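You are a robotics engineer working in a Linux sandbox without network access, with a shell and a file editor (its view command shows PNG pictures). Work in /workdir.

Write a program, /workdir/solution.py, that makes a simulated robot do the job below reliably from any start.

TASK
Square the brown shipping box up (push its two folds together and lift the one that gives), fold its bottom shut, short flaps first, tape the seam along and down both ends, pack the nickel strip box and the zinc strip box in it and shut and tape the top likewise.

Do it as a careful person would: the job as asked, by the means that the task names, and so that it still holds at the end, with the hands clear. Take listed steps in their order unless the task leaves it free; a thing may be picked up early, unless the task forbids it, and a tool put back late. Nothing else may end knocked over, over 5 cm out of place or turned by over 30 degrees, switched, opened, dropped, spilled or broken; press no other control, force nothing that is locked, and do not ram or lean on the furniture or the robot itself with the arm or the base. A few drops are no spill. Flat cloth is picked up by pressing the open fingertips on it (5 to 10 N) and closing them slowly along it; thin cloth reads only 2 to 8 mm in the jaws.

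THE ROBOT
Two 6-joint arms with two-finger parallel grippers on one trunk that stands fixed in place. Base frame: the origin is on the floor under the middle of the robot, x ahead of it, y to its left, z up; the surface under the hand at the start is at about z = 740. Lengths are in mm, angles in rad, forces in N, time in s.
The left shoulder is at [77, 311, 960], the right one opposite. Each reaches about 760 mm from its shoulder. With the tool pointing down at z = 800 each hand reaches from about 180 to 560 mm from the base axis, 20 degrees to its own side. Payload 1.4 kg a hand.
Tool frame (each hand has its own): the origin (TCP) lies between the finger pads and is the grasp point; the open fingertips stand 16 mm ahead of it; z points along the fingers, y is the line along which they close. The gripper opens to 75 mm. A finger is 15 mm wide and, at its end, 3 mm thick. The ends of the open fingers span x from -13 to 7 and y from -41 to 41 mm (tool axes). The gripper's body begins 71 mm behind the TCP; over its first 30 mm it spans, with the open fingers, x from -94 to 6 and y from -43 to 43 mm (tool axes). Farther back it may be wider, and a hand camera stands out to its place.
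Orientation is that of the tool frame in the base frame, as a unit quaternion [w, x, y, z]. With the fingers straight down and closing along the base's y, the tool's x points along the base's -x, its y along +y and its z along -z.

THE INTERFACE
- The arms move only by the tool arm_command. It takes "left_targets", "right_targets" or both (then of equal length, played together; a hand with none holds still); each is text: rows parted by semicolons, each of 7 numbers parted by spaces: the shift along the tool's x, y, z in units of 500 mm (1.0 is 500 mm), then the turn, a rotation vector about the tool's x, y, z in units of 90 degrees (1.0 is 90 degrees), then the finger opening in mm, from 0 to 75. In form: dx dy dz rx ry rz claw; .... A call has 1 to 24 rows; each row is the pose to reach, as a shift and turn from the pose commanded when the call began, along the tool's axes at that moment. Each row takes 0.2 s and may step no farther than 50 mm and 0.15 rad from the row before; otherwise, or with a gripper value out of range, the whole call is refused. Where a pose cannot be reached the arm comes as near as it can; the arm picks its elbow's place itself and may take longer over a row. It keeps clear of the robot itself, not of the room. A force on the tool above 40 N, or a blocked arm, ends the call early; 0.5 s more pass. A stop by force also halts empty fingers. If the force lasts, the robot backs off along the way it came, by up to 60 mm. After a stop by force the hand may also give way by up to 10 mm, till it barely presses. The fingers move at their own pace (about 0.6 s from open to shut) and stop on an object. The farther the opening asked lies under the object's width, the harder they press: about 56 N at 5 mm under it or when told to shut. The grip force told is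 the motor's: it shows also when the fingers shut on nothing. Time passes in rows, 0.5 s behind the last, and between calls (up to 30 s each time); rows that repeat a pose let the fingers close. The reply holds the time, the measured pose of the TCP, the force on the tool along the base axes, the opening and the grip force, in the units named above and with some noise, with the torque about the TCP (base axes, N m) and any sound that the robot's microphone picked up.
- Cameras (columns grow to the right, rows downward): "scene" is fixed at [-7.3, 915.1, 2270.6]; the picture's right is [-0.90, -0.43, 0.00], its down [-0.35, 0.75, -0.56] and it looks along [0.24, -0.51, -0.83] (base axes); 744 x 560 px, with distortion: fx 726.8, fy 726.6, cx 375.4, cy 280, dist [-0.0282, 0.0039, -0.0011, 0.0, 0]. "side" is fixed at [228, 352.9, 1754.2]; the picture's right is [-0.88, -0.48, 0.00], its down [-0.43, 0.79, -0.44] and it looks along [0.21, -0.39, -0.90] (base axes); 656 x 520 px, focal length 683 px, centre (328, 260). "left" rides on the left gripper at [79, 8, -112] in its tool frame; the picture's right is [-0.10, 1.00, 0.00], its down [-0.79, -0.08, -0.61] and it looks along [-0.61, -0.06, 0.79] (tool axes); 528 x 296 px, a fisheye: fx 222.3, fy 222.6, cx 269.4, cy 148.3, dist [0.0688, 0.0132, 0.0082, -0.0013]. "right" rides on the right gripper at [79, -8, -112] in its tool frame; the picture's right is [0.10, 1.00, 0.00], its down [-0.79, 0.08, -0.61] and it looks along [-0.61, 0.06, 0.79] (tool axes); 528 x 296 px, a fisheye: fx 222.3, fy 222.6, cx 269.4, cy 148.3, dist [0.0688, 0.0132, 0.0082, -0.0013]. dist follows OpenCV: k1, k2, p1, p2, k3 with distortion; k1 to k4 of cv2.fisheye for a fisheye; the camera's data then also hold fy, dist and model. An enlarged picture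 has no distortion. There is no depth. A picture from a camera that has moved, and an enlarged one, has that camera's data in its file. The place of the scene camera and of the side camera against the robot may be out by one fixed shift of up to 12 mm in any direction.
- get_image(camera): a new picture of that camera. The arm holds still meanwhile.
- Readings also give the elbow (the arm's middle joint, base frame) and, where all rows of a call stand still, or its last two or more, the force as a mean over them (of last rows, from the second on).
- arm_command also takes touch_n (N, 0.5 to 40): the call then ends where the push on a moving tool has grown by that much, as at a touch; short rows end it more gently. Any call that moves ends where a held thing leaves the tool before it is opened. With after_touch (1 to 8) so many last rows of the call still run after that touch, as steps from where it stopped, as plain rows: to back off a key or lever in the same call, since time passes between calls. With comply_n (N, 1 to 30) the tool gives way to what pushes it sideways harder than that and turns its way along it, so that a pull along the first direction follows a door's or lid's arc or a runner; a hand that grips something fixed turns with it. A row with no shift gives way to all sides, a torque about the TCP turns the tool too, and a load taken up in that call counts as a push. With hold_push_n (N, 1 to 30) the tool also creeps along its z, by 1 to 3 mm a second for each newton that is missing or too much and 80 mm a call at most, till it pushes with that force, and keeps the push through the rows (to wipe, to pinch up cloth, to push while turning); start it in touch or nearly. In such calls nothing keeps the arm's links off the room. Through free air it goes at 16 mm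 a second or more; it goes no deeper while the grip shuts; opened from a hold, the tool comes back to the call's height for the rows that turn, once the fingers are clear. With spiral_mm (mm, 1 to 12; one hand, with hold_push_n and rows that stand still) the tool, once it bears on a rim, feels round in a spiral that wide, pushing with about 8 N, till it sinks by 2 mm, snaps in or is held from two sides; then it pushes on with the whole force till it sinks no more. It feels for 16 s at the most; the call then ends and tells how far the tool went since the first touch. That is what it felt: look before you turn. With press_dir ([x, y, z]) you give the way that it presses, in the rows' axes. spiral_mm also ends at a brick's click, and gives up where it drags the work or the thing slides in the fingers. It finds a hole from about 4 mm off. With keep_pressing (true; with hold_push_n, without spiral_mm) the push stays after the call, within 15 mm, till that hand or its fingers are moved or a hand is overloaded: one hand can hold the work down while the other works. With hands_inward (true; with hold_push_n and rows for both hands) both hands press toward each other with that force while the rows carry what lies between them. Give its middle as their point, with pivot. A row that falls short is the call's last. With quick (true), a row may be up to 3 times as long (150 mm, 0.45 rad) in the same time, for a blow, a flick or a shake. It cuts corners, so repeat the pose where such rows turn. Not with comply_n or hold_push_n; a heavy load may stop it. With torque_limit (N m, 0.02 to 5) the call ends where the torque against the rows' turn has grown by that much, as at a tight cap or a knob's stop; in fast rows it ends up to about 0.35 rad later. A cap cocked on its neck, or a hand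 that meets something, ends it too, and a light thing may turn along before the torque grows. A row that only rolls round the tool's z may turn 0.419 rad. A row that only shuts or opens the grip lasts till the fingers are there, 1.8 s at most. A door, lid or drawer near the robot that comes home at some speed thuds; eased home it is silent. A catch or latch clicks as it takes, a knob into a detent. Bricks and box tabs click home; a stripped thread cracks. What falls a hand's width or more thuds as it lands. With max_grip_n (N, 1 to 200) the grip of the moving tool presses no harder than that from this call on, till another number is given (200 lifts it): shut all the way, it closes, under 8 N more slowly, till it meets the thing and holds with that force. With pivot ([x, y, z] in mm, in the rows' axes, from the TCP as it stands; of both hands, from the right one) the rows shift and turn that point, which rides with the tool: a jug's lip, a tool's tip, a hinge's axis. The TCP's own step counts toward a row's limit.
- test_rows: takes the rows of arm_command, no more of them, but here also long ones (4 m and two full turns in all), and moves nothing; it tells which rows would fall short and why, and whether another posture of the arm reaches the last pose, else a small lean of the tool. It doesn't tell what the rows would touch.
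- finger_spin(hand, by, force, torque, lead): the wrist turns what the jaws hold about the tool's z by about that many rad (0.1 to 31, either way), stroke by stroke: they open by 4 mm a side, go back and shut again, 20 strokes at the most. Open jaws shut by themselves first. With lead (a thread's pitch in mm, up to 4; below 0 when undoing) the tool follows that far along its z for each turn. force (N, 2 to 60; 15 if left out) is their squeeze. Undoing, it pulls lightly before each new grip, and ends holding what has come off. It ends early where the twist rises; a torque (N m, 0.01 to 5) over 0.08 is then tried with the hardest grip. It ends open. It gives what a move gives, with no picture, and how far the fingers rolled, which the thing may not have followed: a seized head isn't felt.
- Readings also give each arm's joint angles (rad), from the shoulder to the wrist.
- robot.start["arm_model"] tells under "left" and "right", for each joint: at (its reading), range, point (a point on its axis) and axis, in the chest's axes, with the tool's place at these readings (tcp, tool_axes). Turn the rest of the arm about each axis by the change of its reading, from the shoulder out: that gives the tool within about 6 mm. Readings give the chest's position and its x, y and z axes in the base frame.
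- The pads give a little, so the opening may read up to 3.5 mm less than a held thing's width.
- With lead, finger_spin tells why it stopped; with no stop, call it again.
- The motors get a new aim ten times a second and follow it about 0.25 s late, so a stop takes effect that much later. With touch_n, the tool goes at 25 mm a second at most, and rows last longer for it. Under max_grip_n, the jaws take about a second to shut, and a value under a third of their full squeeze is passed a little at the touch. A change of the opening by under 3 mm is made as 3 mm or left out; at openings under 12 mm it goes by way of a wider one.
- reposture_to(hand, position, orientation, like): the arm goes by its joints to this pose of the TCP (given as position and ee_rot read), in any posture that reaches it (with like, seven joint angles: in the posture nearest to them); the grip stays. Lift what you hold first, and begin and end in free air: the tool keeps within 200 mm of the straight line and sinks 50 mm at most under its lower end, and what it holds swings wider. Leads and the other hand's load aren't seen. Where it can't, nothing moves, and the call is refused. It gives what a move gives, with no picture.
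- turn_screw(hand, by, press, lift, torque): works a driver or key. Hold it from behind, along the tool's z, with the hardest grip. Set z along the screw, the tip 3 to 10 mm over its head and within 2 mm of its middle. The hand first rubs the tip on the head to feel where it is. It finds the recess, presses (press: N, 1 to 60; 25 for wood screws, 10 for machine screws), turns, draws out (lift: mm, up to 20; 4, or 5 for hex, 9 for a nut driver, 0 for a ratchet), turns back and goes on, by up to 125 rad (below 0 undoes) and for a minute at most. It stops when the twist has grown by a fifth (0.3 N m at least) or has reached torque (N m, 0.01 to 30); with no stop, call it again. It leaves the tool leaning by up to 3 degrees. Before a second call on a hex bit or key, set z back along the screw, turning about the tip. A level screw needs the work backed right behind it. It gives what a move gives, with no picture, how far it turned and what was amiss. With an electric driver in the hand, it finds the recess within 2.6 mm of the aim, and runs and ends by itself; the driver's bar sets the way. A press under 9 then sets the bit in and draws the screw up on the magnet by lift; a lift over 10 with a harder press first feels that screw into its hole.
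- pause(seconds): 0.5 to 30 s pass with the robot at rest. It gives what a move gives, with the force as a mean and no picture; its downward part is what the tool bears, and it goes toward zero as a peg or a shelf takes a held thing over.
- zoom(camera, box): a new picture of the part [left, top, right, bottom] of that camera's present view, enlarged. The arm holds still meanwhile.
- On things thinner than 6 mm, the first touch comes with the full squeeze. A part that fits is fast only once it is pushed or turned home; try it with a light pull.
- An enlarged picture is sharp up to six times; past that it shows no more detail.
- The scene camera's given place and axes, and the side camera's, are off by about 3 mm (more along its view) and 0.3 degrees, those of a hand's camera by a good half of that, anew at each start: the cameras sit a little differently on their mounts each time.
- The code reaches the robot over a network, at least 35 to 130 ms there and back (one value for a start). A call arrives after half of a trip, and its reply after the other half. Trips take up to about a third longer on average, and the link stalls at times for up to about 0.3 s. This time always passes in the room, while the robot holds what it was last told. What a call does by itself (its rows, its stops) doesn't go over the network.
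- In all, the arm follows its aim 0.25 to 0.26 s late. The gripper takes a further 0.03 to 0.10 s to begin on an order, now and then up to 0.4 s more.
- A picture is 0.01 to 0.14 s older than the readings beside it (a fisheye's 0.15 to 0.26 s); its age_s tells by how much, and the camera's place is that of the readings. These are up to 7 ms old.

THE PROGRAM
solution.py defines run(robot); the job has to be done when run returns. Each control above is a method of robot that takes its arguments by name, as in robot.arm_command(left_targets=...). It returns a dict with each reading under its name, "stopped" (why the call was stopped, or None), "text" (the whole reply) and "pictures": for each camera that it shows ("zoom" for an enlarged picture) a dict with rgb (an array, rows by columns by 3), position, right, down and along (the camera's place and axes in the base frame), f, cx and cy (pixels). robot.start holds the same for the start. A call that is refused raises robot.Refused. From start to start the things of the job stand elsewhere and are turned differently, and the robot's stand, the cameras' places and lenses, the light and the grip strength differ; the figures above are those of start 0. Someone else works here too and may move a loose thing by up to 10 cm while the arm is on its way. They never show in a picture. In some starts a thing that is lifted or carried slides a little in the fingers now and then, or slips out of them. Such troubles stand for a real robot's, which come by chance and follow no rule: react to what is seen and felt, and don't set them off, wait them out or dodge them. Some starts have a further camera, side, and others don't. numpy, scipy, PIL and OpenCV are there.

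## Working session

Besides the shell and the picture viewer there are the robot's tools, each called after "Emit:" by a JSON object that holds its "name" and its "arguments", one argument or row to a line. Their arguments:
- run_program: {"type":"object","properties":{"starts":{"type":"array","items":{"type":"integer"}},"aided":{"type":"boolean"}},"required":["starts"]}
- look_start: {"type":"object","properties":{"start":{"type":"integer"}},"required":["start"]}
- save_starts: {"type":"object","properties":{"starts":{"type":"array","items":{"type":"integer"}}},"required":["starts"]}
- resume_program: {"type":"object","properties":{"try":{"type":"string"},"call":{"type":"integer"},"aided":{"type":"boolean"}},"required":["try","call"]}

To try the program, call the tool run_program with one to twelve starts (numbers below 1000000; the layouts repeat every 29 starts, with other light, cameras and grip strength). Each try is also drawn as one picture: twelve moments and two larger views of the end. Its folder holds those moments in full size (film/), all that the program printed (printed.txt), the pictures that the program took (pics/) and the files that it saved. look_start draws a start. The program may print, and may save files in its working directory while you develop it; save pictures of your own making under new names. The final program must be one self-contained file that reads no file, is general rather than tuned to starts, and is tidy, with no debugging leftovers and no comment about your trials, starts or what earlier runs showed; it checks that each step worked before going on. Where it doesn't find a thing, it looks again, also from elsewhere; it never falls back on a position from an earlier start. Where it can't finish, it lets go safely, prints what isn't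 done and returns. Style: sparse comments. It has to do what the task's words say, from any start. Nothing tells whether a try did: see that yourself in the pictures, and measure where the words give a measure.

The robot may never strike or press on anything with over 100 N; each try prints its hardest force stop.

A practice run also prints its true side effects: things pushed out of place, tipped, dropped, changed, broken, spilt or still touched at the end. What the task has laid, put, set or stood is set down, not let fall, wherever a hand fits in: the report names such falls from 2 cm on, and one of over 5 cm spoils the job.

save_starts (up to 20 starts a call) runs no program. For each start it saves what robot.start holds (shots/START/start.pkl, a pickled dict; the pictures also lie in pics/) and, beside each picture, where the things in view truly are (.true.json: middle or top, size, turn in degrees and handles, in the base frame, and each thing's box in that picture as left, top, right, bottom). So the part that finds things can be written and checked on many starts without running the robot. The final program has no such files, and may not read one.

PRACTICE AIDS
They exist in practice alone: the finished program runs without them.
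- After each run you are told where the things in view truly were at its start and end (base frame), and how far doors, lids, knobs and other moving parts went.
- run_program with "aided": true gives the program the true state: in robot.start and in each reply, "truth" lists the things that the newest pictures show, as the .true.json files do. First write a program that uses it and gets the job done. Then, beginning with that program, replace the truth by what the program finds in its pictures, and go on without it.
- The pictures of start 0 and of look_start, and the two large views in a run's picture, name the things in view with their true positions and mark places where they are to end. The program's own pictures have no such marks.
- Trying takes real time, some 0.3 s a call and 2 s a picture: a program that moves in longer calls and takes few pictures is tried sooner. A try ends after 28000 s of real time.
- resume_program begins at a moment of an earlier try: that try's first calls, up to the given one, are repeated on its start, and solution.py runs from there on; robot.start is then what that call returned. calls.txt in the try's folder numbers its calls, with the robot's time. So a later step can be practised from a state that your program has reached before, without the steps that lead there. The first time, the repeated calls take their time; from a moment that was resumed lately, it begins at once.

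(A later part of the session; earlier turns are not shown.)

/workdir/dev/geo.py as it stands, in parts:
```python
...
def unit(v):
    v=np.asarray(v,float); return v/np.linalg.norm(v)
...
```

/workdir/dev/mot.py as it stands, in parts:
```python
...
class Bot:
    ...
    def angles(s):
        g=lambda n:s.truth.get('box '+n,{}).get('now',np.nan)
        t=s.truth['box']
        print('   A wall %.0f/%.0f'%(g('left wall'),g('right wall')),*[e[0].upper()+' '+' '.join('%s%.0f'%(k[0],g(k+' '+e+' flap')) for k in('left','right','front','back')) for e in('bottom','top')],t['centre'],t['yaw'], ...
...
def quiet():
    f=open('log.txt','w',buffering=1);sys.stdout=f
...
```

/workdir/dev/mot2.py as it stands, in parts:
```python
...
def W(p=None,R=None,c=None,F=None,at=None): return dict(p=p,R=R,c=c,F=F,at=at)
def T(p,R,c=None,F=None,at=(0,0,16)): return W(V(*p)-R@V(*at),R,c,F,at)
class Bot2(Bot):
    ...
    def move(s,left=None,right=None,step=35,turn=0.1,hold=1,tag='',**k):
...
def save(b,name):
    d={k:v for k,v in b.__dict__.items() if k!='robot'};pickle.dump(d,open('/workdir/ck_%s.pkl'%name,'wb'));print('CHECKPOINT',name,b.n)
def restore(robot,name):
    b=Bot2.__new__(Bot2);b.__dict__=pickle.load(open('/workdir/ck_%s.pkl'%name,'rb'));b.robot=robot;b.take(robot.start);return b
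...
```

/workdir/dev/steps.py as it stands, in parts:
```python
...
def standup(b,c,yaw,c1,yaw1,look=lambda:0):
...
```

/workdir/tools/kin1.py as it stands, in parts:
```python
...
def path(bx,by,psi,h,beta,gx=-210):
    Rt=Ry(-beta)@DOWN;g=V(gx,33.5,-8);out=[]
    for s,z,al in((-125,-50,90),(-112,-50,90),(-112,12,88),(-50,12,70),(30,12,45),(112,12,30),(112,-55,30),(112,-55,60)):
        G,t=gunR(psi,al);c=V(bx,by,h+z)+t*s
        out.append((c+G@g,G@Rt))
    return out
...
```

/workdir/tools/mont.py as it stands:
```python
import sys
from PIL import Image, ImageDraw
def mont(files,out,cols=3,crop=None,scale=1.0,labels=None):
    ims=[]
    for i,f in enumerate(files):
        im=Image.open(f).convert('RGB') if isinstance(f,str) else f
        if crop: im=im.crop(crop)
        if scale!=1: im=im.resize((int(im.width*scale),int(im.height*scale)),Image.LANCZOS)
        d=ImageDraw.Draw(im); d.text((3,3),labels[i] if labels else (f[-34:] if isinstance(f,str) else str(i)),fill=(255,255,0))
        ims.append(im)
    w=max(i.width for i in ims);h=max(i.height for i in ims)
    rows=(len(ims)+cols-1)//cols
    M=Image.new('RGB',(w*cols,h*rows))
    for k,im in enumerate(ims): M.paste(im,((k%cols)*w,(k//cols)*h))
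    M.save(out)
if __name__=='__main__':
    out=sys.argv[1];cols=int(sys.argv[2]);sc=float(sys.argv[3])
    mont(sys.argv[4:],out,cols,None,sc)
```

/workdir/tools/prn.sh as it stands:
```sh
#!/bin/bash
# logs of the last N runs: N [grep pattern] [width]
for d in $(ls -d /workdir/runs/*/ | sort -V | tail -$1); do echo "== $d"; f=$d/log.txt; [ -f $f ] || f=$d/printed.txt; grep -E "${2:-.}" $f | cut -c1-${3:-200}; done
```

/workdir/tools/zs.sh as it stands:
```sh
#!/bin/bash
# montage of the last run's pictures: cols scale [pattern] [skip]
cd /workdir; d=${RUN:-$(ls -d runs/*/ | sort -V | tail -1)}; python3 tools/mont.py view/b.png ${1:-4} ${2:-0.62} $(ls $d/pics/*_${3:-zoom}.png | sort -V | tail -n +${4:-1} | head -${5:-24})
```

Emit:
{"name": "resume_program", "arguments": {
  "try": "027_start26",
  "call": 75,
  "aided": true
}}

```text
start 26: the program ran to its end; ended at 140 s after 25 calls; force stops 0; side effects: none; picture: runs/038_start26/film.png
truly, at the start (base frame, mm): brown shipping box middle [350.0, -105.0, 742.0], turned -90.0 degrees; nickel strip box middle [361.0, 136.0, 758.0], turned 115.0 degrees; brown shipping box inside top [310.0, -105.0, 813.0], turned -90.0 degrees; zinc strip box middle [473.0, 180.0, 758.0], turned 133.0 degrees; brown shipping box left bottom flap middle [273.0, -75.0, 748.0], turned to 0.0 degrees (shut 90.0, open 0.0); brown shipping box front bottom flap middle [269.0, -105.0, 742.0], turned to 0.0 degrees (shut 90.0, open 0.0); brown shipping box left wall middle [350.0, -75.0, 748.0], turned to 2.0 degrees (shut 90.0, open 0.0); brown shipping box back bottom flap middle [269.0, -245.0, 751.0], turned to 0.0 degrees (shut 90.0, open 0.0); brown shipping box back wall middle [350.0, -245.0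, 751.0], turned to 178.0 degrees (shut 90.0, open 0.0); brown shipping box left top flap middle [427.0, -75.0, 748.0], turned to 0.0 degrees (shut 90.0, open 0.0); brown shipping box front top flap middle [431.0, -105.0, 742.0], turned to 0.0 degrees (shut 90.0, open 0.0); brown shipping box right bottom flap middle [273.0, -275.0, 744.0], turned to -0.0 degrees (shut 90.0, open 0.0); brown shipping box right wall middle [350.0, -275.0, 744.0], turned to 2.0 degrees (shut 90.0, open 0.0); brown shipping box back top flap middle [431.0, -245.0, 751.0], turned to 0.0 degrees (shut 90.0, open 0.0); brown shipping box right top flap middle [428.0, -275.0, 744.0], turned to -0.0 degrees (shut 90.0, open 0.0); red tape gun middle [389.0, -488.0, 769.0], turned 5.0 degrees
truly, at the end (base frame, mm): brown shipping box middle [393.0, -26.0, 856.0], turned 179.0 degrees; nickel strip box middle [246.0, 212.0, 758.0], turned 180.0 degrees; brown shipping box inside top [392.0, -98.0, 896.0], turned 179.0 degrees; zinc strip box middle [519.0, 223.0, 758.0], turned 179.0 degrees; brown shipping box back bottom flap middle [382.0, -169.0, 938.0], turned to 0.6 degrees (shut 90.0, open 0.0); brown shipping box back wall middle [382.0, -169.0, 856.0], turned to 93.7 degrees (shut 90.0, open 0.0); brown shipping box right bottom flap middle [286.0, -96.0, 934.0], turned to 0.0 degrees (shut 90.0, open 0.0); brown shipping box right wall middle [286.0, -97.0, 856.0], turned to 86.3 degrees (shut 90.0, open 0.0); brown shipping box left bottom flap middle [489.0, -99.0, 934.0], turned to 0.0 degrees (shut 90.0, open 0.0); brown shipping box back top flap middle [382.0, -169.0, 775.0], turned to 0.0 degrees (shut 90.0, open 0.0); brown shipping box front bottom flap middle [393.0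, -26.0, 938.0], turned to 0.1 degrees (shut 90.0, open 0.0); brown shipping box left wall middle [489.0, -99.0, 856.0], turned to 86.3 degrees (shut 90.0, open 0.0); brown shipping box right top flap middle [286.0, -96.0, 779.0], turned to -0.0 degrees (shut 90.0, open 0.0); red tape gun middle [389.0, -488.0, 769.0], turned 5.0 degrees; brown shipping box left top flap middle [489.0, -99.0, 779.0], turned to -0.0 degrees (shut 90.0, open 0.0); brown shipping box front top flap middle [393.0, -27.0, 775.0], turned to 1.4 degrees (shut 90.0, open 0.0)
truly, parts that move: brown shipping box left bottom flap turns from 90 (shut) to 0 (open) degrees: 0 at the start, 0 to 0 on the way, 0 at the end; brown shipping box front bottom flap turns from 90 (shut) to 0 (open) degrees: 0 at the start, 0 to 0.1 on the way, 0.1 at the end; brown shipping box left wall turns from 90 (shut) to 0 (open) degrees: 2 at the start, 2 to 91 on the way, 86.3 at the end; brown shipping box back bottom flap turns from 90 (shut) to 0 (open) degrees: 0 at the start, -4.6 to 0.6 on the way, 0.6 at the end; brown shipping box back wall turns from 90 (shut) to 0 (open) degrees: 178 at the start, 89 to 178 on the way, 93.7 at the end; brown shipping box left top flap turns from 90 (shut) to 0 (open) degrees: 0 at the start, 0 to 0 on the way, -0 at the end; brown shipping box front top flap turns from 90 (shut) to 0 (open) degrees: 0 at the start, 0 to 4.7 on the way, 1.4 at the end; brown shipping box right bottom flap turns from 90 (shut) to 0 (open) degrees: -0 at the start, -0 to -0 on the way, 0 at the end
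```

```bash
cd /workdir; cat > tools/two.sh <<'E'
#!/bin/bash
# montage of two cameras of the last run: camA scaleA camB scaleB cols
cd /workdir; tools/zs.sh ${5:-4} $4 $3; cp view/b.png view/c.png; tools/zs.sh ${5:-4} $2 $1; python3 -c "
import cv2,numpy as np
a=cv2.imread('view/b.png');c=cv2.imread('view/c.png');w=max(a.shape[1],c.shape[1]);p=lambda i:np.pad(i,((0,0),(0,w-i.shape[1]),(0,0)));cv2.imwrite('view/b.png',np.vstack([p(a),p(c)]))"
E
chmod +x tools/two.sh; tools/prn.sh 1 . 150 | grep -v '   T '; tools/two.sh side .45 right .55
```

```text
== /workdir/runs/038_start26/
76  l p(305,300,967) e(5,0,1) eR(-0,-1,0) f(0,1,-2) gap0 q(-0,3,104,72,90,-0) r p(360,-210,969) e(2,-0,-3) eR(0,1,-0) f(-0,1,-2) gap6 q(-2,17,95,70,52
77  r p(258,-30,988) e(-1,2,2) eR(1,0,0) f(-1,-3,-0) gap75 q(70,10,97,61,118,-23)  
78  r p(297,-36,884) e(-2,-4,-4) eR(-1,1,-0) f(0,-2,2) gap75 q(70,18,122,19,136,-29)  
   A wall 91/91 B l-0 r0 f0 b0 T l-0 r-0 f0 b0 [371.0, -17.0, 742.0] -90.0 0
       [371.0, -15.0, 885.0] [452.0, -15.0, 885.0]
81  r p(350,-33,943) e(-1,-1,-4) eR(-1,0,0) f(-2,0,2) gap12 q(67,16,128,-10,149,-51)  
   A wall 89/89 B l-0 r0 f0 b-2 T l-0 r-0 f2 b0 [384.0, -9.0, 771.0] -91.0 16
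       [425.0, -12.0, 909.0] [503.0, -14.0, 886.0]
84  r p(351,-33,944) e(-0,-1,-3) eR(-0,0,-0) f(-1,1,2) gap3 q(67,16,128,-11,150,-52)  
   A wall 87/87 B l-0 r0 f0 b-5 T l-0 r-0 f5 b0 [384.0, -11.0, 774.0] -90.0 17
       [426.0, -11.0, 911.0] [504.0, -12.0, 888.0]
   CLIPPED right (39,40,52,89,112,-1)
   UNREACHABLE right (404,-110,990) 7 0.03 (37,40,51,88,110,1)
   CLIPPED right (37,41,50,89,109,2)
   UNREACHABLE right (402,-117,986) 5 0.02 (35,39,53,88,107,4)
   CLIPPED right (35,38,54,89,107,5)
   CLIPPED right (33,37,56,89,104,7)
88  r p(373,-164,946) e(-2,-3,-6) eR(-1,1,-0) f(5,3,0) gap3 q(21,26,80,75,90,21)  
   A wall 87/87 B l-0 r0 f0 b-1 T l-0 r-0 f1 b0 [406.0, -27.0, 869.0] 179.0 88
       [396.0, -170.0, 875.0] [389.0, -173.0, 794.0]
91  r p(373,-164,934) e(-2,-2,-2) eR(-0,1,-0) f(4,2,5) gap3 q(21,26,83,72,90,21)  
   A wall 87/87 B l-0 r0 f0 b1 T l-0 r-0 f1 b0 [406.0, -25.0, 864.0] 179.0 90
       [396.0, -168.0, 864.0] [389.0, -168.0, 783.0]
94  r p(374,-163,931) e(-1,-2,-5) eR(-0,1,-0) f(3,1,2) gap30 q(21,26,84,71,90,21)  
   CLIPPED right (21,28,65,89,89,22)
95  r p(380,-161,1008) e(6,1,2) eR(1,-2,-0) f(-5,-2,-2) gap30 q(21,26,66,86,90,21)  
   A wall 86/86 B l0 r0 f0 b1 T l-0 r-0 f1 b0 [393.0, -26.0, 856.0] 179.0 90
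       [382.0, -169.0, 856.0] [382.0, -169.0, 775.0]
98  r p(329,-299,1005) e(-1,1,-1) eR(0,0,-0) f(4,0,2) gap30 q(0,10,89,82,90,1)  
CHECKPOINT e 100
```

View /workdir/view/b.png

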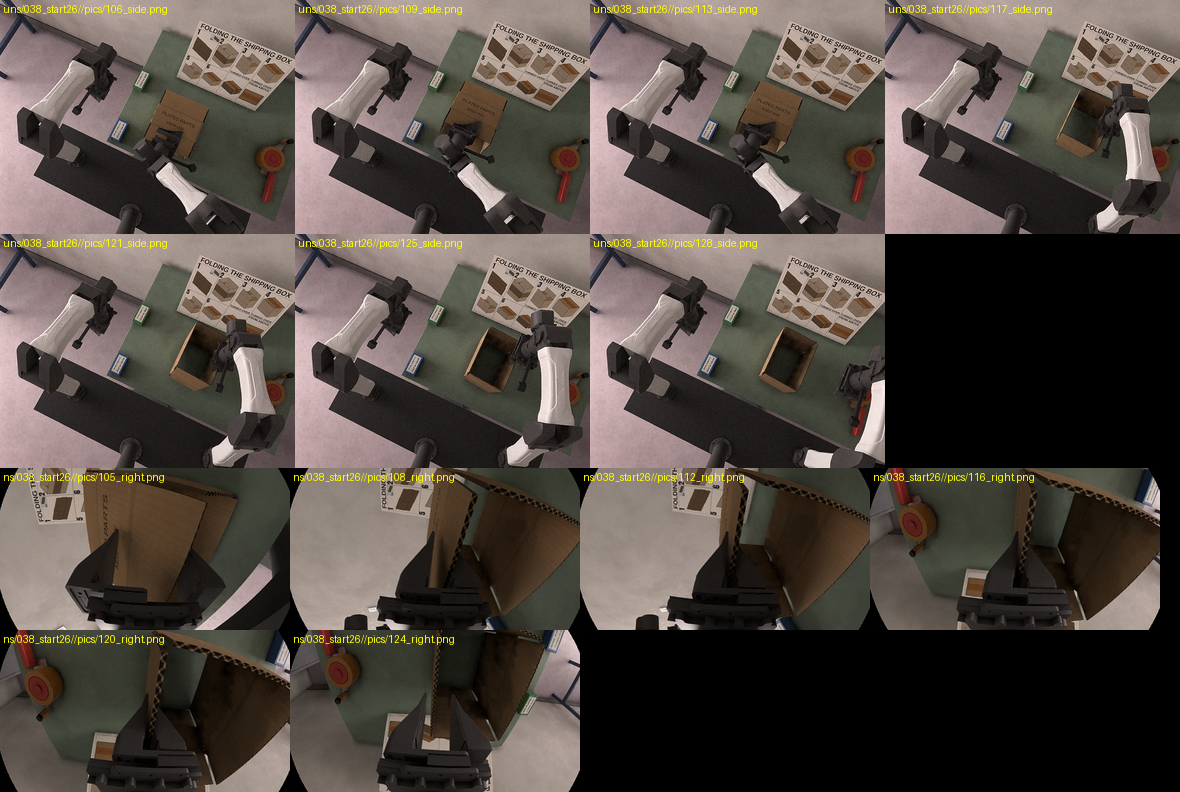

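```bash
cd /workdir; cat > solution.py <<'E'
import sys;sys.path.insert(0,'/workdir/dev')
from steps import *
def run(robot):
    quiet();b=restore(robot,'e');L,R=b.L,b.R
    def look():
        b.pic('right');b.pic('side');b.angles()
    def arc(H,sg,r,th): return H+r*V(sg*np.sin(D(th)),0,np.cos(D(th)))
    H=V(286,-97,901);aS=(-25,0,-2);aP=(-4,0,15)
    b.move(right=[W(V(330,-300,1010),Ry(-10)@DOWN,0),T(arc(H,1,115,-3),Ry(-10)@DOWN,0,at=aS)])
    b.move(right=T(arc(H,1,75,-3),DOWN,0,at=aS),step=10);look()
    b.move(right=[T(arc(H,1,65,t),DOWN,0,at=aS) for t in(0,10,20)],step=5);look()
    b.move(right=[T(arc(H,1,65,t),DOWN,0,at=aS) for t in(30,40,50)],step=5);look()
    b.move(right=[T(arc(H,1,45,t),DOWN,0,at=aP) for t in(55,70,90)],step=5);look()
    b.move(right=T(arc(H,1,45,90)+50*Z,DOWN,0,at=aP));look()
    b.move(right=[T(arc(H,1,45,t),DOWN,0,at=aP) for t in(90,105,120,135)],step=5,hold=3);look()
    b.move(right=T(arc(H,1,45,90)+50*Z,DOWN,0,at=aP));look()
    b.move(right=[T(arc(H,1,45,t),DOWN,0,at=aP) for t in(90,120,135,150)],step=5,hold=3);look()
    b.move(right=[T(arc(H,1,45,120),DOWN,0,at=aP),T(arc(H,1,45,90)+100*Z,DOWN,0,at=aP)]);look()
    H=V(*b.truth['box left wall']['centre'])+45*Z;aE=(6,0,-10);aP=(3,0,15);P=lambda p:Ry(-p)@DOWN
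    b.move(right=T(arc(H,-1,125,-3),P(40),0,at=aE))
    b.move(right=T(arc(H,-1,75,-3),P(40),0,at=aE),step=10)
    b.move(right=[T(arc(H,-1,65,t),P(40),0,at=aE) for t in(0,10,20)],step=5);look()
    b.move(right=[T(arc(H,-1,65,t),P(35),0,at=aE) for t in(30,40)],step=5);look()
    b.move(right=[T(arc(H,-1,45,t),P(p),0,at=aP) for t,p in((50,25),(70,15),(90,10),(110,10),(130,10),(145,10))],step=5,hold=3);look()
    b.move(right=[T(arc(H,-1,45,110),P(10),0,at=aP),T(arc(H,-1,45,90)+100*Z,P(20),0,at=aP)]);look()
    save(b,'f')
E
```

```text
(no output)
```

Emit:
{"name": "resume_program", "arguments": {
  "try": "038_start26",
  "call": 100,
  "aided": true
}}

```text
start 26: the program ran to its end; ended at 185 s after 42 calls; force stops 0; side effects: none; picture: runs/039_start26/film.png
truly, at the start (base frame, mm): brown shipping box middle [350.0, -105.0, 742.0], turned -90.0 degrees; nickel strip box middle [361.0, 136.0, 758.0], turned 115.0 degrees; brown shipping box inside top [310.0, -105.0, 813.0], turned -90.0 degrees; zinc strip box middle [473.0, 180.0, 758.0], turned 133.0 degrees; brown shipping box left bottom flap middle [273.0, -75.0, 748.0], turned to 0.0 degrees (shut 90.0, open 0.0); brown shipping box front bottom flap middle [269.0, -105.0, 742.0], turned to 0.0 degrees (shut 90.0, open 0.0); brown shipping box left wall middle [350.0, -75.0, 748.0], turned to 2.0 degrees (shut 90.0, open 0.0); brown shipping box back bottom flap middle [269.0, -245.0, 751.0], turned to 0.0 degrees (shut 90.0, open 0.0); brown shipping box back wall middle [350.0, -245.0, 751.0], turned to 178.0 degrees (shut 90.0, open 0.0); brown shipping box left top flap middle [427.0, -75.0, 748.0], turned to 0.0 degrees (shut 90.0, open 0.0); brown shipping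 box front top flap middle [431.0, -105.0, 742.0], turned to 0.0 degrees (shut 90.0, open 0.0); brown shipping box right bottom flap middle [273.0, -275.0, 744.0], turned to -0.0 degrees (shut 90.0, open 0.0); brown shipping box right wall middle [350.0, -275.0, 744.0], turned to 2.0 degrees (shut 90.0, open 0.0); brown shipping box back top flap middle [431.0, -245.0, 751.0], turned to 0.0 degrees (shut 90.0, open 0.0); brown shipping box right top flap middle [428.0, -275.0, 744.0], turned to -0.0 degrees (shut 90.0, open 0.0); red tape gun middle [389.0, -488.0, 769.0], turned 5.0 degrees
truly, at the end (base frame, mm): brown shipping box middle [393.0, -22.0, 856.0], turned -177.0 degrees; nickel strip box middle [246.0, 212.0, 758.0], turned 180.0 degrees; brown shipping box inside top [397.0, -94.0, 896.0], turned -177.0 degrees; zinc strip box middle [519.0, 223.0, 758.0], turned 179.0 degrees; brown shipping box left bottom flap middle [493.0, -89.0, 934.0], turned to 1.5 degrees (shut 90.0, open 0.0); brown shipping box left wall middle [494.0, -89.0, 856.0], turned to 86.2 degrees (shut 90.0, open 0.0); brown shipping box back bottom flap middle [392.0, -166.0, 938.0], turned to -0.8 degrees (shut 90.0, open 0.0); brown shipping box front bottom flap middle [393.0, -22.0, 938.0], turned to 0.1 degrees (shut 90.0, open 0.0); brown shipping box back wall middle [392.0, -166.0, 856.0], turned to 93.8 degrees (shut 90.0, open 0.0); brown shipping box right bottom flap middle [311.0, -99.0, 928.0], turned to 33.8 degrees (shut 90.0, open 0.0); brown shipping box left top flap middle [494.0, -89.0, 779.0], turned to -0.0 degrees (shut 90.0, open 0.0); brown shipping box back top flap middle [392.0, -165.0, 775.0], turned to 0.3 degrees (shut 90.0, open 0.0); brown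 shipping box right wall middle [291.0, -99.0, 856.0], turned to 86.2 degrees (shut 90.0, open 0.0); brown shipping box front top flap middle [393.0, -23.0, 775.0], turned to 1.2 degrees (shut 90.0, open 0.0); box leaflet middle [714.0, -135.0, 873.0], turned -90.0 degrees; brown shipping box right top flap middle [291.0, -99.0, 779.0], turned to -0.0 degrees (shut 90.0, open 0.0)
truly, parts that move: brown shipping box left bottom flap turns from 90 (shut) to 0 (open) degrees: 0 at the start, 0 to 2.2 on the way, 1.5 at the end; brown shipping box front bottom flap turns from 90 (shut) to 0 (open) degrees: 0 at the start, 0 to 0.1 on the way, 0.1 at the end; brown shipping box left wall turns from 90 (shut) to 0 (open) degrees: 2 at the start, 2 to 91 on the way, 86.2 at the end; brown shipping box back bottom flap turns from 90 (shut) to 0 (open) degrees: 0 at the start, -4.6 to 0.3 on the way, -0.8 at the end; brown shipping box back wall turns from 90 (shut) to 0 (open) degrees: 178 at the start, 89 to 178 on the way, 93.8 at the end; brown shipping box left top flap turns from 90 (shut) to 0 (open) degrees: 0 at the start, 0 to 0 on the way, -0 at the end; brown shipping box front top flap turns from 90 (shut) to 0 (open) degrees: 0 at the start, 0 to 1.3 on the way, 1.2 at the end; brown shipping box right bottom flap turns from 90 (shut) to 0 (open) degrees: -0 at the start, -0 to 68.4 on the way, 33.8 at the end
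```

```bash
cd /workdir; tools/prn.sh 1 . 150 | grep -v '   T '; tools/zs.sh 4 .55 right
```

```text
== /workdir/runs/039_start26/
101  r p(256,-96,1009) e(-0,0,-1) eR(-0,0,1) f(-3,-3,-3) gap0 q(44,3,94,76,97,43)  
102  r p(256,-98,972) e(-1,-1,-2) eR(-0,0,0) f(1,-0,3) gap0 q(40,10,96,75,90,40)  
   A wall 87/87 B l0 r-0 f0 b0 T l-0 r-0 f1 b-0 [402.0, -24.0, 856.0] 179.0 90
105  r p(282,-94,963) e(-1,2,3) eR(1,0,0) f(-6,-2,1) gap0 q(37,14,93,73,89,37)  
   A wall 87/87 B l0 r4 f0 b0 T l-0 r-0 f1 b-0 [414.0, -21.0, 856.0] 178.0 90
108  r p(305,-97,958) e(-6,0,17) eR(1,1,-0) f(-4,-3,7) gap0 q(35,18,89,73,89,35)  
   A wall 87/87 B l0 r22 f0 b0 T l-0 r-0 f1 b-0 [414.0, -21.0, 856.0] 178.0 90
111  r p(325,-98,924) e(-2,-1,8) eR(1,-0,0) f(0,-0,7) gap0 q(33,22,91,66,89,33)  
   A wall 87/87 B l0 r42 f0 b0 T l-0 r-0 f1 b-0 [435.0, -21.0, 856.0] 180.0 90
114  r p(329,-96,970) e(2,1,4) eR(1,-0,0) f(-2,-0,-2) gap0 q(33,22,81,76,89,33)  
   A wall 86/86 B l0 r19 f0 b0 T l-0 r-0 f1 b-0 [460.0, -20.0, 856.0] -179.0 90
117  r p(325,-91,892) e(11,6,8) eR(2,-3,0) f(5,2,5) gap0 q(34,22,98,57,90,34)  
   A wall 86/86 B l0 r55 f0 b-0 T l-0 r-0 f1 b-0 [460.0, -20.0, 856.0] -179.0 90
120  r p(328,-96,966) e(1,1,-0) eR(0,-0,-0) f(-5,-2,-2) gap0 q(33,22,82,76,90,33)  
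   A wall 86/86 B l0 r26 f0 b-0 T l-0 r-0 f1 b0 [480.0, -19.0, 856.0] -178.0 90
123  r p(311,-93,886) e(6,4,9) eR(1,-2,0) f(3,2,6) gap0 q(35,20,102,56,90,35)  
   A wall 87/87 B l0 r68 f0 b-1 T l-0 r-0 f1 b0 [450.0, -20.0, 876.0] -178.0 89
   UNREACHABLE right (327,-97,1016) 3 0.01 (33,23,68,88,90,33)
   CLIPPED right (33,25,67,89,89,32)
126  r p(334,-92,1015) e(6,5,-1) eR(1,-2,0) f(-4,-2,-2) gap0 q(33,23,69,86,90,33)  
   A wall 87/87 B l-0 r34 f0 b-1 T l-0 r-0 f1 b0 [471.0, -17.0, 856.0] -179.0 90
129  r p(586,-88,1023) e(-2,-1,1) eR(0,-0,-0) f(-6,-2,-2) gap0 q(25,53,22,67,106,20)  
130  r p(586,-88,964) e(-0,-2,-8) eR(-1,1,-0) f(8,4,2) gap0 q(25,46,49,49,106,20)  
131  r p(563,-87,954) e(3,-0,-5) eR(-0,0,-1) f(8,3,2) gap0 q(27,38,65,40,107,21)  
   A wall 86/86 B l2 r34 f0 b-1 T l-0 r-0 f1 b0 [437.0, -19.0, 856.0] -178.0 90
134  r p(543,-86,940) e(3,1,-6) eR(-0,0,-0) f(7,4,2) gap0 q(27,38,66,44,105,23)  
   A wall 86/86 B l2 r34 f0 b-1 T l-0 r-0 f1 b0 [411.0, -20.0, 856.0] -177.0 90
   UNREACHABLE right (528,-87,932) 2 0.02 (25,60,25,81,96,24)
   UNREACHABLE right (527,-87,928) 4 0.02 (24,58,31,78,96,24)
   UNREACHABLE right (527,-87,924) 4 0.06 (24,58,31,78,95,24)
   UNREACHABLE right (527,-87,920) 5 0.07 (24,59,31,78,95,24)
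   UNREACHABLE right (526,-87,916) 6 0.08 (24,59,31,78,94,24)
   UNREACHABLE right (527,-87,912) 5 0.07 (24,60,31,78,94,24)
   UNREACHABLE right (528,-87,909) 5 0.06 (24,60,31,78,94,23)
   UNREACHABLE right (528,-87,905) 5 0.05 (24,61,31,78,94,23)
   UNREACHABLE right (529,-87,901) 5 0.05 (24,61,31,77,94,23)
   UNREACHABLE right (531,-87,898) 6 0.04 (24,62,31,77,94,23)
   UNREACHABLE right (533,-87,894) 8 0.03 (24,62,31,77,94,23)
   UNREACHABLE right (535,-87,891) 10 0.02 (24,62,31,77,94,23)
   UNREACHABLE right (537,-87,887) 13 0.02 (23,63,31,76,94,23)
   UNREACHABLE right (540,-87,885) 16 0.01 (23,63,31,76,94,23)
   UNREACHABLE right (543,-87,882) 18 0.01 (23,63,31,76,94,23)
   UNREACHABLE right (546,-87,879) 19 0.01 (23,64,31,75,94,23)
137  r p(520,-97,864) e(-26,-10,-15) eR(-0,1,0) f(-8,-3,-1) gap0 q(23,63,33,75,94,23)  
   A wall 86/86 B l2 r34 f0 b-1 T l-0 r-0 f1 b0 [394.0, -22.0, 856.0] -177.0 90
   UNREACHABLE right (529,-87,901) 5 0.05 (24,61,31,77,94,23)
   UNREACHABLE right (528,-87,930) 5 0.07 (24,58,31,78,95,24)
   UNREACHABLE right (526,-87,959) 6 0.08 (25,54,31,78,96,24)
   UNREACHABLE right (525,-87,987) 8 0.10 (25,51,31,78,97,24)
   UNREACHABLE right (524,-87,1016) 8 0.12 (25,48,31,78,98,24)
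140  r p(511,-94,997) e(-13,-7,-19) eR(1,-2,-0) f(6,2,2) gap0 q(25,48,33,78,98,24)  
   A wall 86/86 B l2 r34 f0 b-1 T l-0 r-0 f1 b0 [393.0, -22.0, 856.0] -177.0 90
CHECKPOINT f 142
```

View /workdir/view/b.png

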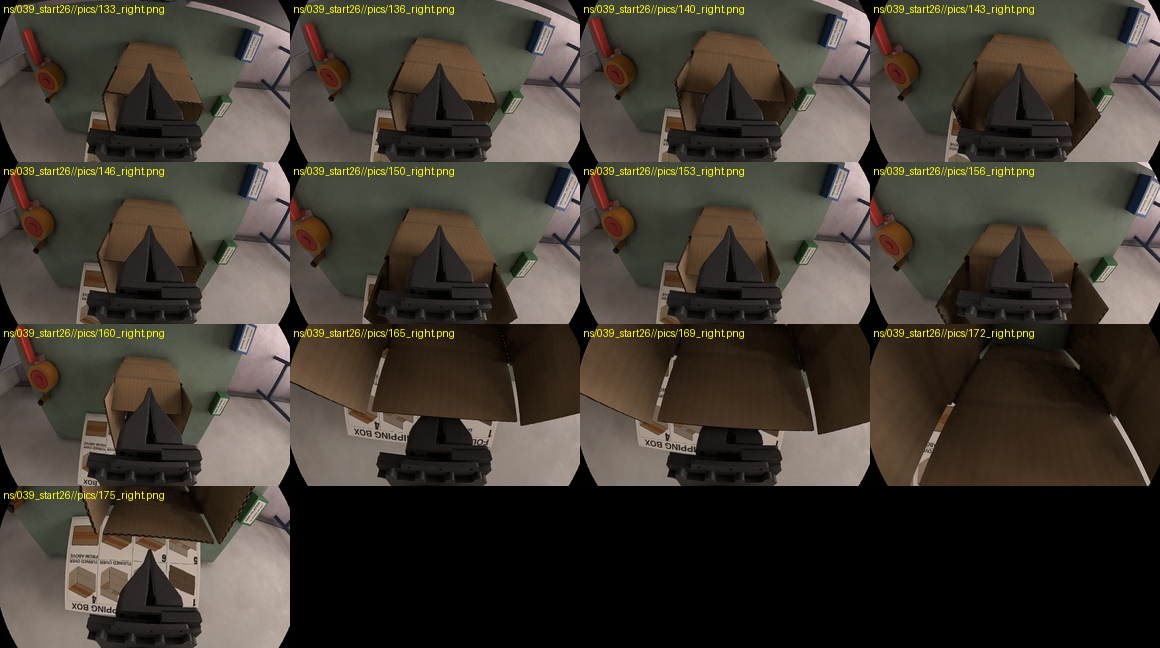

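```bash
cd /workdir; cat >> dev/steps.py <<'E'
def standing(b):
    b.pic('side');b.pic('scene');b.angles();t=b.truth
    l,r=V(*t['box left wall']['centre']),V(*t['box right wall']['centre'])
    u=unit((l-r)*[1,1,0]);u*=np.sign(u@V(1,1,0));c=(l+r)/2;c[2]=901
    print('   box',c,np.degrees(np.arctan2(u[1],u[0])));return c,u
def flap(c,o,hw,r,th,lean,F=0,side=0,xs=1):
    H=c+o*hw+side*np.cross(Z,o);t=D(th);d=Z*np.cos(t)-o*np.sin(t);n=o*np.cos(t)+Z*np.sin(t)
    z=-Z*np.cos(D(lean))-o*np.sin(D(lean))
    return T(H+r*d+3*n,aim(z,o if xs==1 else xs),0,-F*n,(0,0,15))
E
cat > solution.py <<'E'
import sys;sys.path.insert(0,'/workdir/dev')
from steps import *
def run(robot):
    quiet();b=restore(robot,'c');L,R=b.L,b.R
    def look():
        b.pic('left');b.pic('side');b.angles()
    b.move(right=[T((358,-200,960),RR)],left=T((300,300,950),DOWN))
    standup(b,V(370,-17,0),0,V(360,-40,0),-46)
    b.move(right=T((330,-300,990),Ry(-15)@DOWN));c,u=standing(b)
    save(b,'e')
    def go(seq,**k): b.move(left=[flap(c,u,101.5,*s) for s in seq],right=[flap(c,-u,101.5,*s) for s in seq],**k)
    go([(100,-25,25)]);go([(60,-25,25),(50,-10,25)],step=15);look()
    go([(50,0,25),(50,15,25,2),(50,30,25,2),(50,45,25,2)],step=6);look()
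    go([(48,60,22,2),(46,75,20,2),(45,90,20,2)],step=6);look()
    for top in(120,135,150):
        go([(45,t,20,3) for t in range(90,top+1,15)],step=6,hold=5);look()
        go([(45,t,20,0) for t in range(top,30,-15)],step=15);look()
    save(b,'f')
E
```

```text
(no output)
```

Emit:
{"name": "resume_program", "arguments": {
  "try": "027_start26",
  "call": 75,
  "aided": true
}}

```text
start 26: the program ran to its end; ended at 173 s after 41 calls; force stops 0; side effects: none; picture: runs/040_start26/film.png
truly, at the start (base frame, mm): brown shipping box middle [350.0, -105.0, 742.0], turned -90.0 degrees; nickel strip box middle [361.0, 136.0, 758.0], turned 115.0 degrees; brown shipping box inside top [310.0, -105.0, 813.0], turned -90.0 degrees; zinc strip box middle [473.0, 180.0, 758.0], turned 133.0 degrees; brown shipping box left bottom flap middle [273.0, -75.0, 748.0], turned to 0.0 degrees (shut 90.0, open 0.0); brown shipping box front bottom flap middle [269.0, -105.0, 742.0], turned to 0.0 degrees (shut 90.0, open 0.0); brown shipping box left wall middle [350.0, -75.0, 748.0], turned to 2.0 degrees (shut 90.0, open 0.0); brown shipping box back bottom flap middle [269.0, -245.0, 751.0], turned to 0.0 degrees (shut 90.0, open 0.0); brown shipping box back wall middle [350.0, -245.0, 751.0], turned to 178.0 degrees (shut 90.0, open 0.0); brown shipping box left top flap middle [427.0, -75.0, 748.0], turned to 0.0 degrees (shut 90.0, open 0.0); brown shipping box front top flap middle [431.0, -105.0, 742.0], turned to 0.0 degrees (shut 90.0, open 0.0); brown shipping box right bottom flap middle [273.0, -275.0, 744.0], turned to -0.0 degrees (shut 90.0, open 0.0); brown shipping box right wall middle [350.0, -275.0, 744.0], turned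 to 2.0 degrees (shut 90.0, open 0.0); brown shipping box back top flap middle [431.0, -245.0, 751.0], turned to 0.0 degrees (shut 90.0, open 0.0); brown shipping box right top flap middle [428.0, -275.0, 744.0], turned to -0.0 degrees (shut 90.0, open 0.0); red tape gun middle [389.0, -488.0, 769.0], turned 5.0 degrees
truly, at the end (base frame, mm): brown shipping box middle [276.0, 123.0, 856.0], turned -109.0 degrees; nickel strip box middle [246.0, 213.0, 758.0], turned 180.0 degrees; brown shipping box inside top [343.0, 100.0, 896.0], turned -109.0 degrees; zinc strip box middle [519.0, 223.0, 758.0], turned 179.0 degrees; brown shipping box right bottom flap middle [300.0, -16.0, 934.0], turned to 1.4 degrees (shut 90.0, open 0.0); brown shipping box back bottom flap middle [388.0, 36.0, 938.0], turned to 1.5 degrees (shut 90.0, open 0.0); brown shipping box right wall middle [299.0, -17.0, 856.0], turned to 70.6 degrees (shut 90.0, open 0.0); brown shipping box back wall middle [389.0, 35.0, 856.0], turned to 109.4 degrees (shut 90.0, open 0.0); brown shipping box right top flap middle [299.0, -17.0, 779.0], turned to -0.0 degrees (shut 90.0, open 0.0); brown shipping box back top flap middle [389.0, 35.0, 775.0], turned to -0.0 degrees (shut 90.0, open 0.0); brown shipping box front bottom flap middle [276.0, 123.0, 938.0], turned to 0.1 degrees (shut 90.0, open 0.0); brown shipping box left bottom flap middle [366.0, 175.0, 934.0], turned to -0.0 degrees (shut 90.0, open 0.0); brown shipping box left wall middle [366.0, 175.0, 856.0], turned to 70.6 degrees (shut 90.0, open 0.0); brown shipping box front top flap middle [276.0, 123.0, 775.0], turned to 0.8 degrees (shut 90.0, open 0.0); box leaflet middle [714.0, -135.0, 873.0], turned -90.0 degrees; brown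 shipping box left top flap middle [366.0, 175.0, 779.0], turned to -0.1 degrees (shut 90.0, open 0.0)
truly, parts that move: brown shipping box left bottom flap turns from 90 (shut) to 0 (open) degrees: 0 at the start, 0 to 0 on the way, -0 at the end; brown shipping box front bottom flap turns from 90 (shut) to 0 (open) degrees: 0 at the start, 0 to 0.1 on the way, 0.1 at the end; brown shipping box left wall turns from 90 (shut) to 0 (open) degrees: 2 at the start, 2 to 91 on the way, 70.6 at the end; brown shipping box back bottom flap turns from 90 (shut) to 0 (open) degrees: 0 at the start, -5.5 to 4.4 on the way, 1.5 at the end; brown shipping box back wall turns from 90 (shut) to 0 (open) degrees: 178 at the start, 89 to 178 on the way, 109.4 at the end; brown shipping box left top flap turns from 90 (shut) to 0 (open) degrees: 0 at the start, -0.1 to 0 on the way, -0.1 at the end; brown shipping box front top flap turns from 90 (shut) to 0 (open) degrees: 0 at the start, 0 to 4.2 on the way, 0.8 at the end; brown shipping box right bottom flap turns from 90 (shut) to 0 (open) degrees: -0 at the start, -0 to 13.3 on the way, 1.4 at the end
```

```bash
cd /workdir; tools/prn.sh 1 . 200 | grep -v '   T ' | tail -n +7 | uniq -w 14; tools/zs.sh 4 .45 side 2
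```

```text
81  r p(399,-106,948) e(0,-4,-4) eR(-1,0,-0) f(5,4,1) gap3 q(31,39,60,82,90,-12)  
82  r p(398,-105,932) e(-1,-3,-4) eR(-1,1,-0) f(6,4,2) gap3 q(31,39,64,79,90,-12)  
83  r p(398,-104,932) e(-1,-2,-4) eR(-0,1,-0) f(6,4,2) gap30 q(31,39,64,78,90,-12)  
   CLIPPED right (31,41,52,88,89,-11)
   UNREACHABLE right (399,-102,1006) 54 0.22 (32,45,34,88,90,-12)
   CLIPPED right (31,46,33,89,89,-11)
84  r p(457,-68,1012) e(58,34,6) eR(9,-14,-0) f(-7,-3,-4) gap30 q(31,44,35,85,90,-12)  
   UNREACHABLE right (391,-124,1006) 11 0.04 (29,34,54,88,90,-10)
   CLIPPED right (29,33,55,89,91,-9)
85  r p(323,-300,1004) e(-3,-0,-1) eR(-0,1,0) f(3,-0,2) gap30 q(0,-6,103,67,90,-0)  
   A wall 88/88 B l-0 r0 f0 b-1 T l-0 r-0 f1 b0 [318.0, 12.0, 856.0] -137.0 90
   box [365.  -42.5 901. ] 42.40649355521096
CHECKPOINT e 87
   CLIPPED left (21,32,61,89,70,-67)
   UNREACHABLE left (420,139,992) 11 0.05 (22,34,56,88,71,-71)
   CLIPPED left (22,35,55,89,70,-72)
   UNREACHABLE left (427,129,993) 28 0.11 (22,38,50,88,70,-76)
   CLIPPED left (23,39,49,89,69,-77)
   UNREACHABLE left (434,119,995) 51 0.21 (23,42,41,88,69,-81)
   CLIPPED left (23,44,39,89,68,-82)
   UNREACHABLE left (442,110,996) 110 0.46 (24,52,17,88,68,-86)
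   CLIPPED left (24,53,16,89,67,-87)
   UNREACHABLE left (449,100,998) 59 0.33 (24,54,17,88,68,-92)
   CLIPPED left (25,55,17,89,67,-92)
   UNREACHABLE left (456,90,999) 123 0.60 (25,49,26,88,67,-97)
   CLIPPED left (25,47,27,89,66,-98)
   UNREACHABLE left (463,80,1001) 117 0.63 (25,49,26,88,67,-102)
89  l p(541,27,1017) e(64,-33,13) eR(-14,-27,0) f(-5,2,-4) gap0 q(27,49,30,80,67,-112) r p(251,-146,1003) e(-2,-0,-1) eR(-0,0,0) f(3,1,3) gap0 q(38,-19,116,58,88,-4)  
   UNREACHABLE left (474,57,992) 105 0.64 (27,51,26,85,67,-112)
   CLIPPED left (29,55,27,89,66,-110)
   UNREACHABLE left (459,44,966) 109 0.56 (29,54,26,88,66,-110)
   CLIPPED left (30,55,27,89,65,-109)
   UNREACHABLE left (453,38,963) 111 0.55 (30,54,26,88,66,-109)
   CLIPPED left (31,55,27,89,65,-108)
90  l p(525,-5,978) e(72,-43,15) eR(-13,-22,0) f(-1,-0,-1) gap0 q(30,54,28,80,66,-109) r p(275,-125,959) e(-2,-2,-4) eR(-1,0,0) f(-2,-3,-1) gap0 q(39,-12,120,47,89,-3)  
   A wall 88/88 B l-0 r0 f0 b-1 T l-0 r-0 f1 b0 [318.0, 12.0, 856.0] -137.0 90
   UNREACHABLE left (450,35,964) 96 0.47 (31,51,33,88,66,-108)
   CLIPPED left (31,50,34,89,65,-107)
   UNREACHABLE left (447,32,965) 94 0.45 (31,50,34,88,66,-108)
   CLIPPED left (32,49,36,89,65,-107)
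   UNREACHABLE left (444,29,964) 92 0.44 (32,49,35,88,66,-107)
   CLIPPED left (32,48,36,89,64,-106)
   UNREACHABLE left (440,26,964) 91 0.43 (32,52,28,88,66,-106)
   CLIPPED left (33,54,27,90,64,-105)
   UNREACHABLE left (437,23,964) 105 0.49 (33,52,30,88,66,-106)
   CLIPPED left (34,51,32,90,63,-105)
   UNREACHABLE left (434,21,962) 91 0.41 (33,57,20,88,66,-105)
   CLIPPED left (34,58,19,90,63,-104)
   UNREACHABLE left (431,18,961) 91 0.41 (34,57,19,88,66,-105)
   CLIPPED left (35,59,18,90,63,-103)
   UNREACHABLE left (428,15,959) 91 0.40 (34,58,18,88,66,-104)
   CLIPPED left (35,60,17,90,63,-103)
   UNREACHABLE left (425,13,957) 51 0.27 (35,59,19,88,66,-104)
   CLIPPED left (35,61,20,89,63,-103)
   UNREACHABLE left (423,10,955) 94 0.40 (35,57,20,88,66,-104)
   CLIPPED left (36,57,21,89,63,-102)
   UNREACHABLE left (420,8,952) 87 0.37 (35,59,17,88,66,-103)
   CLIPPED left (36,61,17,89,63,-102)
93  l p(509,-66,980) e(89,-74,28) eR(-17,-22,0) f(-1,-0,-2) gap0 q(36,61,16,81,64,-103) r p(314,-91,954) e(4,2,2) eR(1,-1,-0) f(-3,-4,2) gap0 q(39,-2,113,42,89,-3)  
   A wall 81/81 B l-0 r6 f0 b-1 T l-0 r-0 f1 b0 [357.0, 46.0, 856.0] -138.0 90
   UNREACHABLE left (418,6,949) 60 0.25 (36,56,27,88,67,-103)
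   CLIPPED left (37,55,29,89,66,-101)
   UNREACHABLE left (416,4,945) 43 0.18 (37,53,33,88,67,-102)
   CLIPPED left (37,53,35,89,67,-101)
   UNREACHABLE left (415,3,942) 30 0.12 (37,52,37,88,68,-101)
   CLIPPED left (38,51,39,89,68,-100)
   UNREACHABLE left (414,2,938) 21 0.09 (38,51,40,88,69,-101)
   CLIPPED left (38,50,42,89,69,-100)
   UNREACHABLE left (413,1,934) 13 0.05 (38,50,43,88,70,-100)
   CLIPPED left (39,49,44,89,70,-99)
   UNREACHABLE left (411,-0,930) 5 0.02 (39,49,45,88,70,-100)
   CLIPPED left (39,49,46,89,71,-99)
96  l p(431,-13,936) e(20,-12,18) eR(-4,-5,1) f(9,-4,9) gap0 q(38,47,48,82,70,-99) r p(314,-86,927) e(-5,-2,9) eR(0,0,0) f(-3,-3,14) gap0 q(40,6,111,44,89,-2)  
   A wall 56/56 B l-0 r4 f0 b0 T l-0 r-0 f2 b-2 [298.0, 94.0, 856.0] -103.0 90
99  l p(445,-12,926) e(31,-14,31) eR(-6,-8,2) f(7,-5,14) gap0 q(37,45,54,74,70,-99) r p(316,-84,911) e(0,4,15) eR(1,-1,0) f(-3,-2,17) gap0 q(40,6,115,38,89,-2)  
   A wall 56/56 B l-0 r13 f0 b-6 T l-0 r-0 f4 b-3 [294.0, 95.0, 856.0] -102.0 90
   UNREACHABLE left (412,1,930) 6 0.02 (38,49,45,88,70,-100)
   CLIPPED left (38,50,44,89,71,-100)
   UNREACHABLE left (416,4,940) 23 0.10 (38,51,39,88,70,-100)
   CLIPPED left (37,52,38,89,71,-101)
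   UNREACHABLE left (422,9,949) 47 0.19 (37,54,31,88,70,-101)
   CLIPPED left (37,55,30,89,71,-102)
102  l p(485,-36,963) e(63,-46,14) eR(-10,-15,0) f(-7,4,-4) gap0 q(37,54,31,81,71,-101) r p(309,-92,950) e(1,2,1) eR(0,-0,0) f(0,-0,-2) gap0 q(40,3,109,48,89,-2)  
   A wall 66/66 B l-0 r1 f0 b0 T l-0 r-0 f2 b-1 [280.0, 95.0, 856.0] -101.0 90
   UNREACHABLE left (420,8,944) 34 0.14 (37,52,36,88,70,-101)
   CLIPPED left (37,51,37,89,71,-101)
   UNREACHABLE left (418,6,939) 23 0.09 (38,51,39,88,70,-101)
   CLIPPED left (38,50,41,89,71,-100)
   UNREACHABLE left (416,4,934) 14 0.06 (38,50,42,88,70,-100)
   CLIPPED left (38,49,44,89,71,-100)
   UNREACHABLE left (414,3,928) 5 0.02 (38,49,45,88,70,-100)
   CLIPPED left (38,49,46,89,71,-99)
105  l p(440,-4,910) e(21,-10,24) eR(-5,-5,2) f(2,-3,12) gap0 q(37,46,55,75,70,-100) r p(312,-89,911) e(0,3,26) eR(2,-2,-0) f(-2,-3,17) gap0 q(40,3,118,36,89,-2)  
   A wall 68/68 B l-0 r1 f0 b4 T l-0 r-0 f2 b-1 [277.0, 97.0, 856.0] -103.0 90
   UNREACHABLE left (412,1,930) 6 0.02 (38,49,45,88,70,-100)
   CLIPPED left (38,50,44,89,71,-100)
   UNREACHABLE left (416,4,940) 23 0.10 (38,51,39,88,70,-100)
   CLIPPED left (37,52,38,89,71,-101)
   UNREACHABLE left (422,9,949) 47 0.19 (37,54,31,88,70,-101)
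   CLIPPED left (37,55,30,89,71,-102)
108  l p(479,-31,964) e(58,-40,15) eR(-10,-14,0) f(-7,5,-3) gap0 q(37,53,33,81,71,-101) r p(308,-93,948) e(0,1,-1) eR(0,-0,-0) f(2,0,-2) gap0 q(40,3,109,48,89,-2)  
   A wall 66/66 B l-0 r2 f0 b2 T l-0 r-0 f0 b-0 [279.0, 112.0, 856.0] -104.0 90
   UNREACHABLE left (420,8,944) 34 0.14 (37,52,36,88,70,-101)
   CLIPPED left (37,51,37,89,71,-101)
   UNREACHABLE left (418,6,939) 23 0.09 (38,51,39,88,70,-101)
   CLIPPED left (38,50,41,89,71,-100)
   UNREACHABLE left (416,4,934) 14 0.06 (38,50,42,88,70,-100)
   CLIPPED left (38,49,44,89,71,-100)
   UNREACHABLE left (414,3,928) 5 0.02 (38,49,45,88,70,-100)
   CLIPPED left (38,49,46,89,71,-99)
111  l p(438,14,883) e(13,2,6) eR(-1,-2,2) f(1,-3,8) gap0 q(36,49,56,77,71,-101) r p(314,-87,906) e(9,10,29) eR(4,-4,-0) f(-2,-2,16) gap0 q(40,2,121,32,89,-2)  
   A wall 71/71 B l-0 r1 f0 b4 T l-0 r-0 f1 b-1 [273.0, 114.0, 856.0] -109.0 90
   UNREACHABLE left (412,1,930) 6 0.02 (38,49,45,88,70,-100)
   CLIPPED left (38,50,44,89,71,-100)
   UNREACHABLE left (416,4,940) 23 0.10 (38,51,39,88,70,-100)
   CLIPPED left (37,52,38,89,71,-101)
   UNREACHABLE left (422,9,949) 47 0.19 (37,54,31,88,70,-101)
   CLIPPED left (37,55,30,89,71,-102)
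114  l p(482,-29,964) e(60,-38,15) eR(-9,-15,0) f(-7,4,-4) gap0 q(37,53,32,81,72,-102) r p(307,-92,947) e(-1,2,-2) eR(-0,-0,-0) f(-0,0,-1) gap0 q(40,3,109,48,89,-2)  
   A wall 71/71 B l-0 r1 f0 b2 T l-0 r-0 f1 b-0 [276.0, 123.0, 856.0] -109.0 90
CHECKPOINT f 116
```

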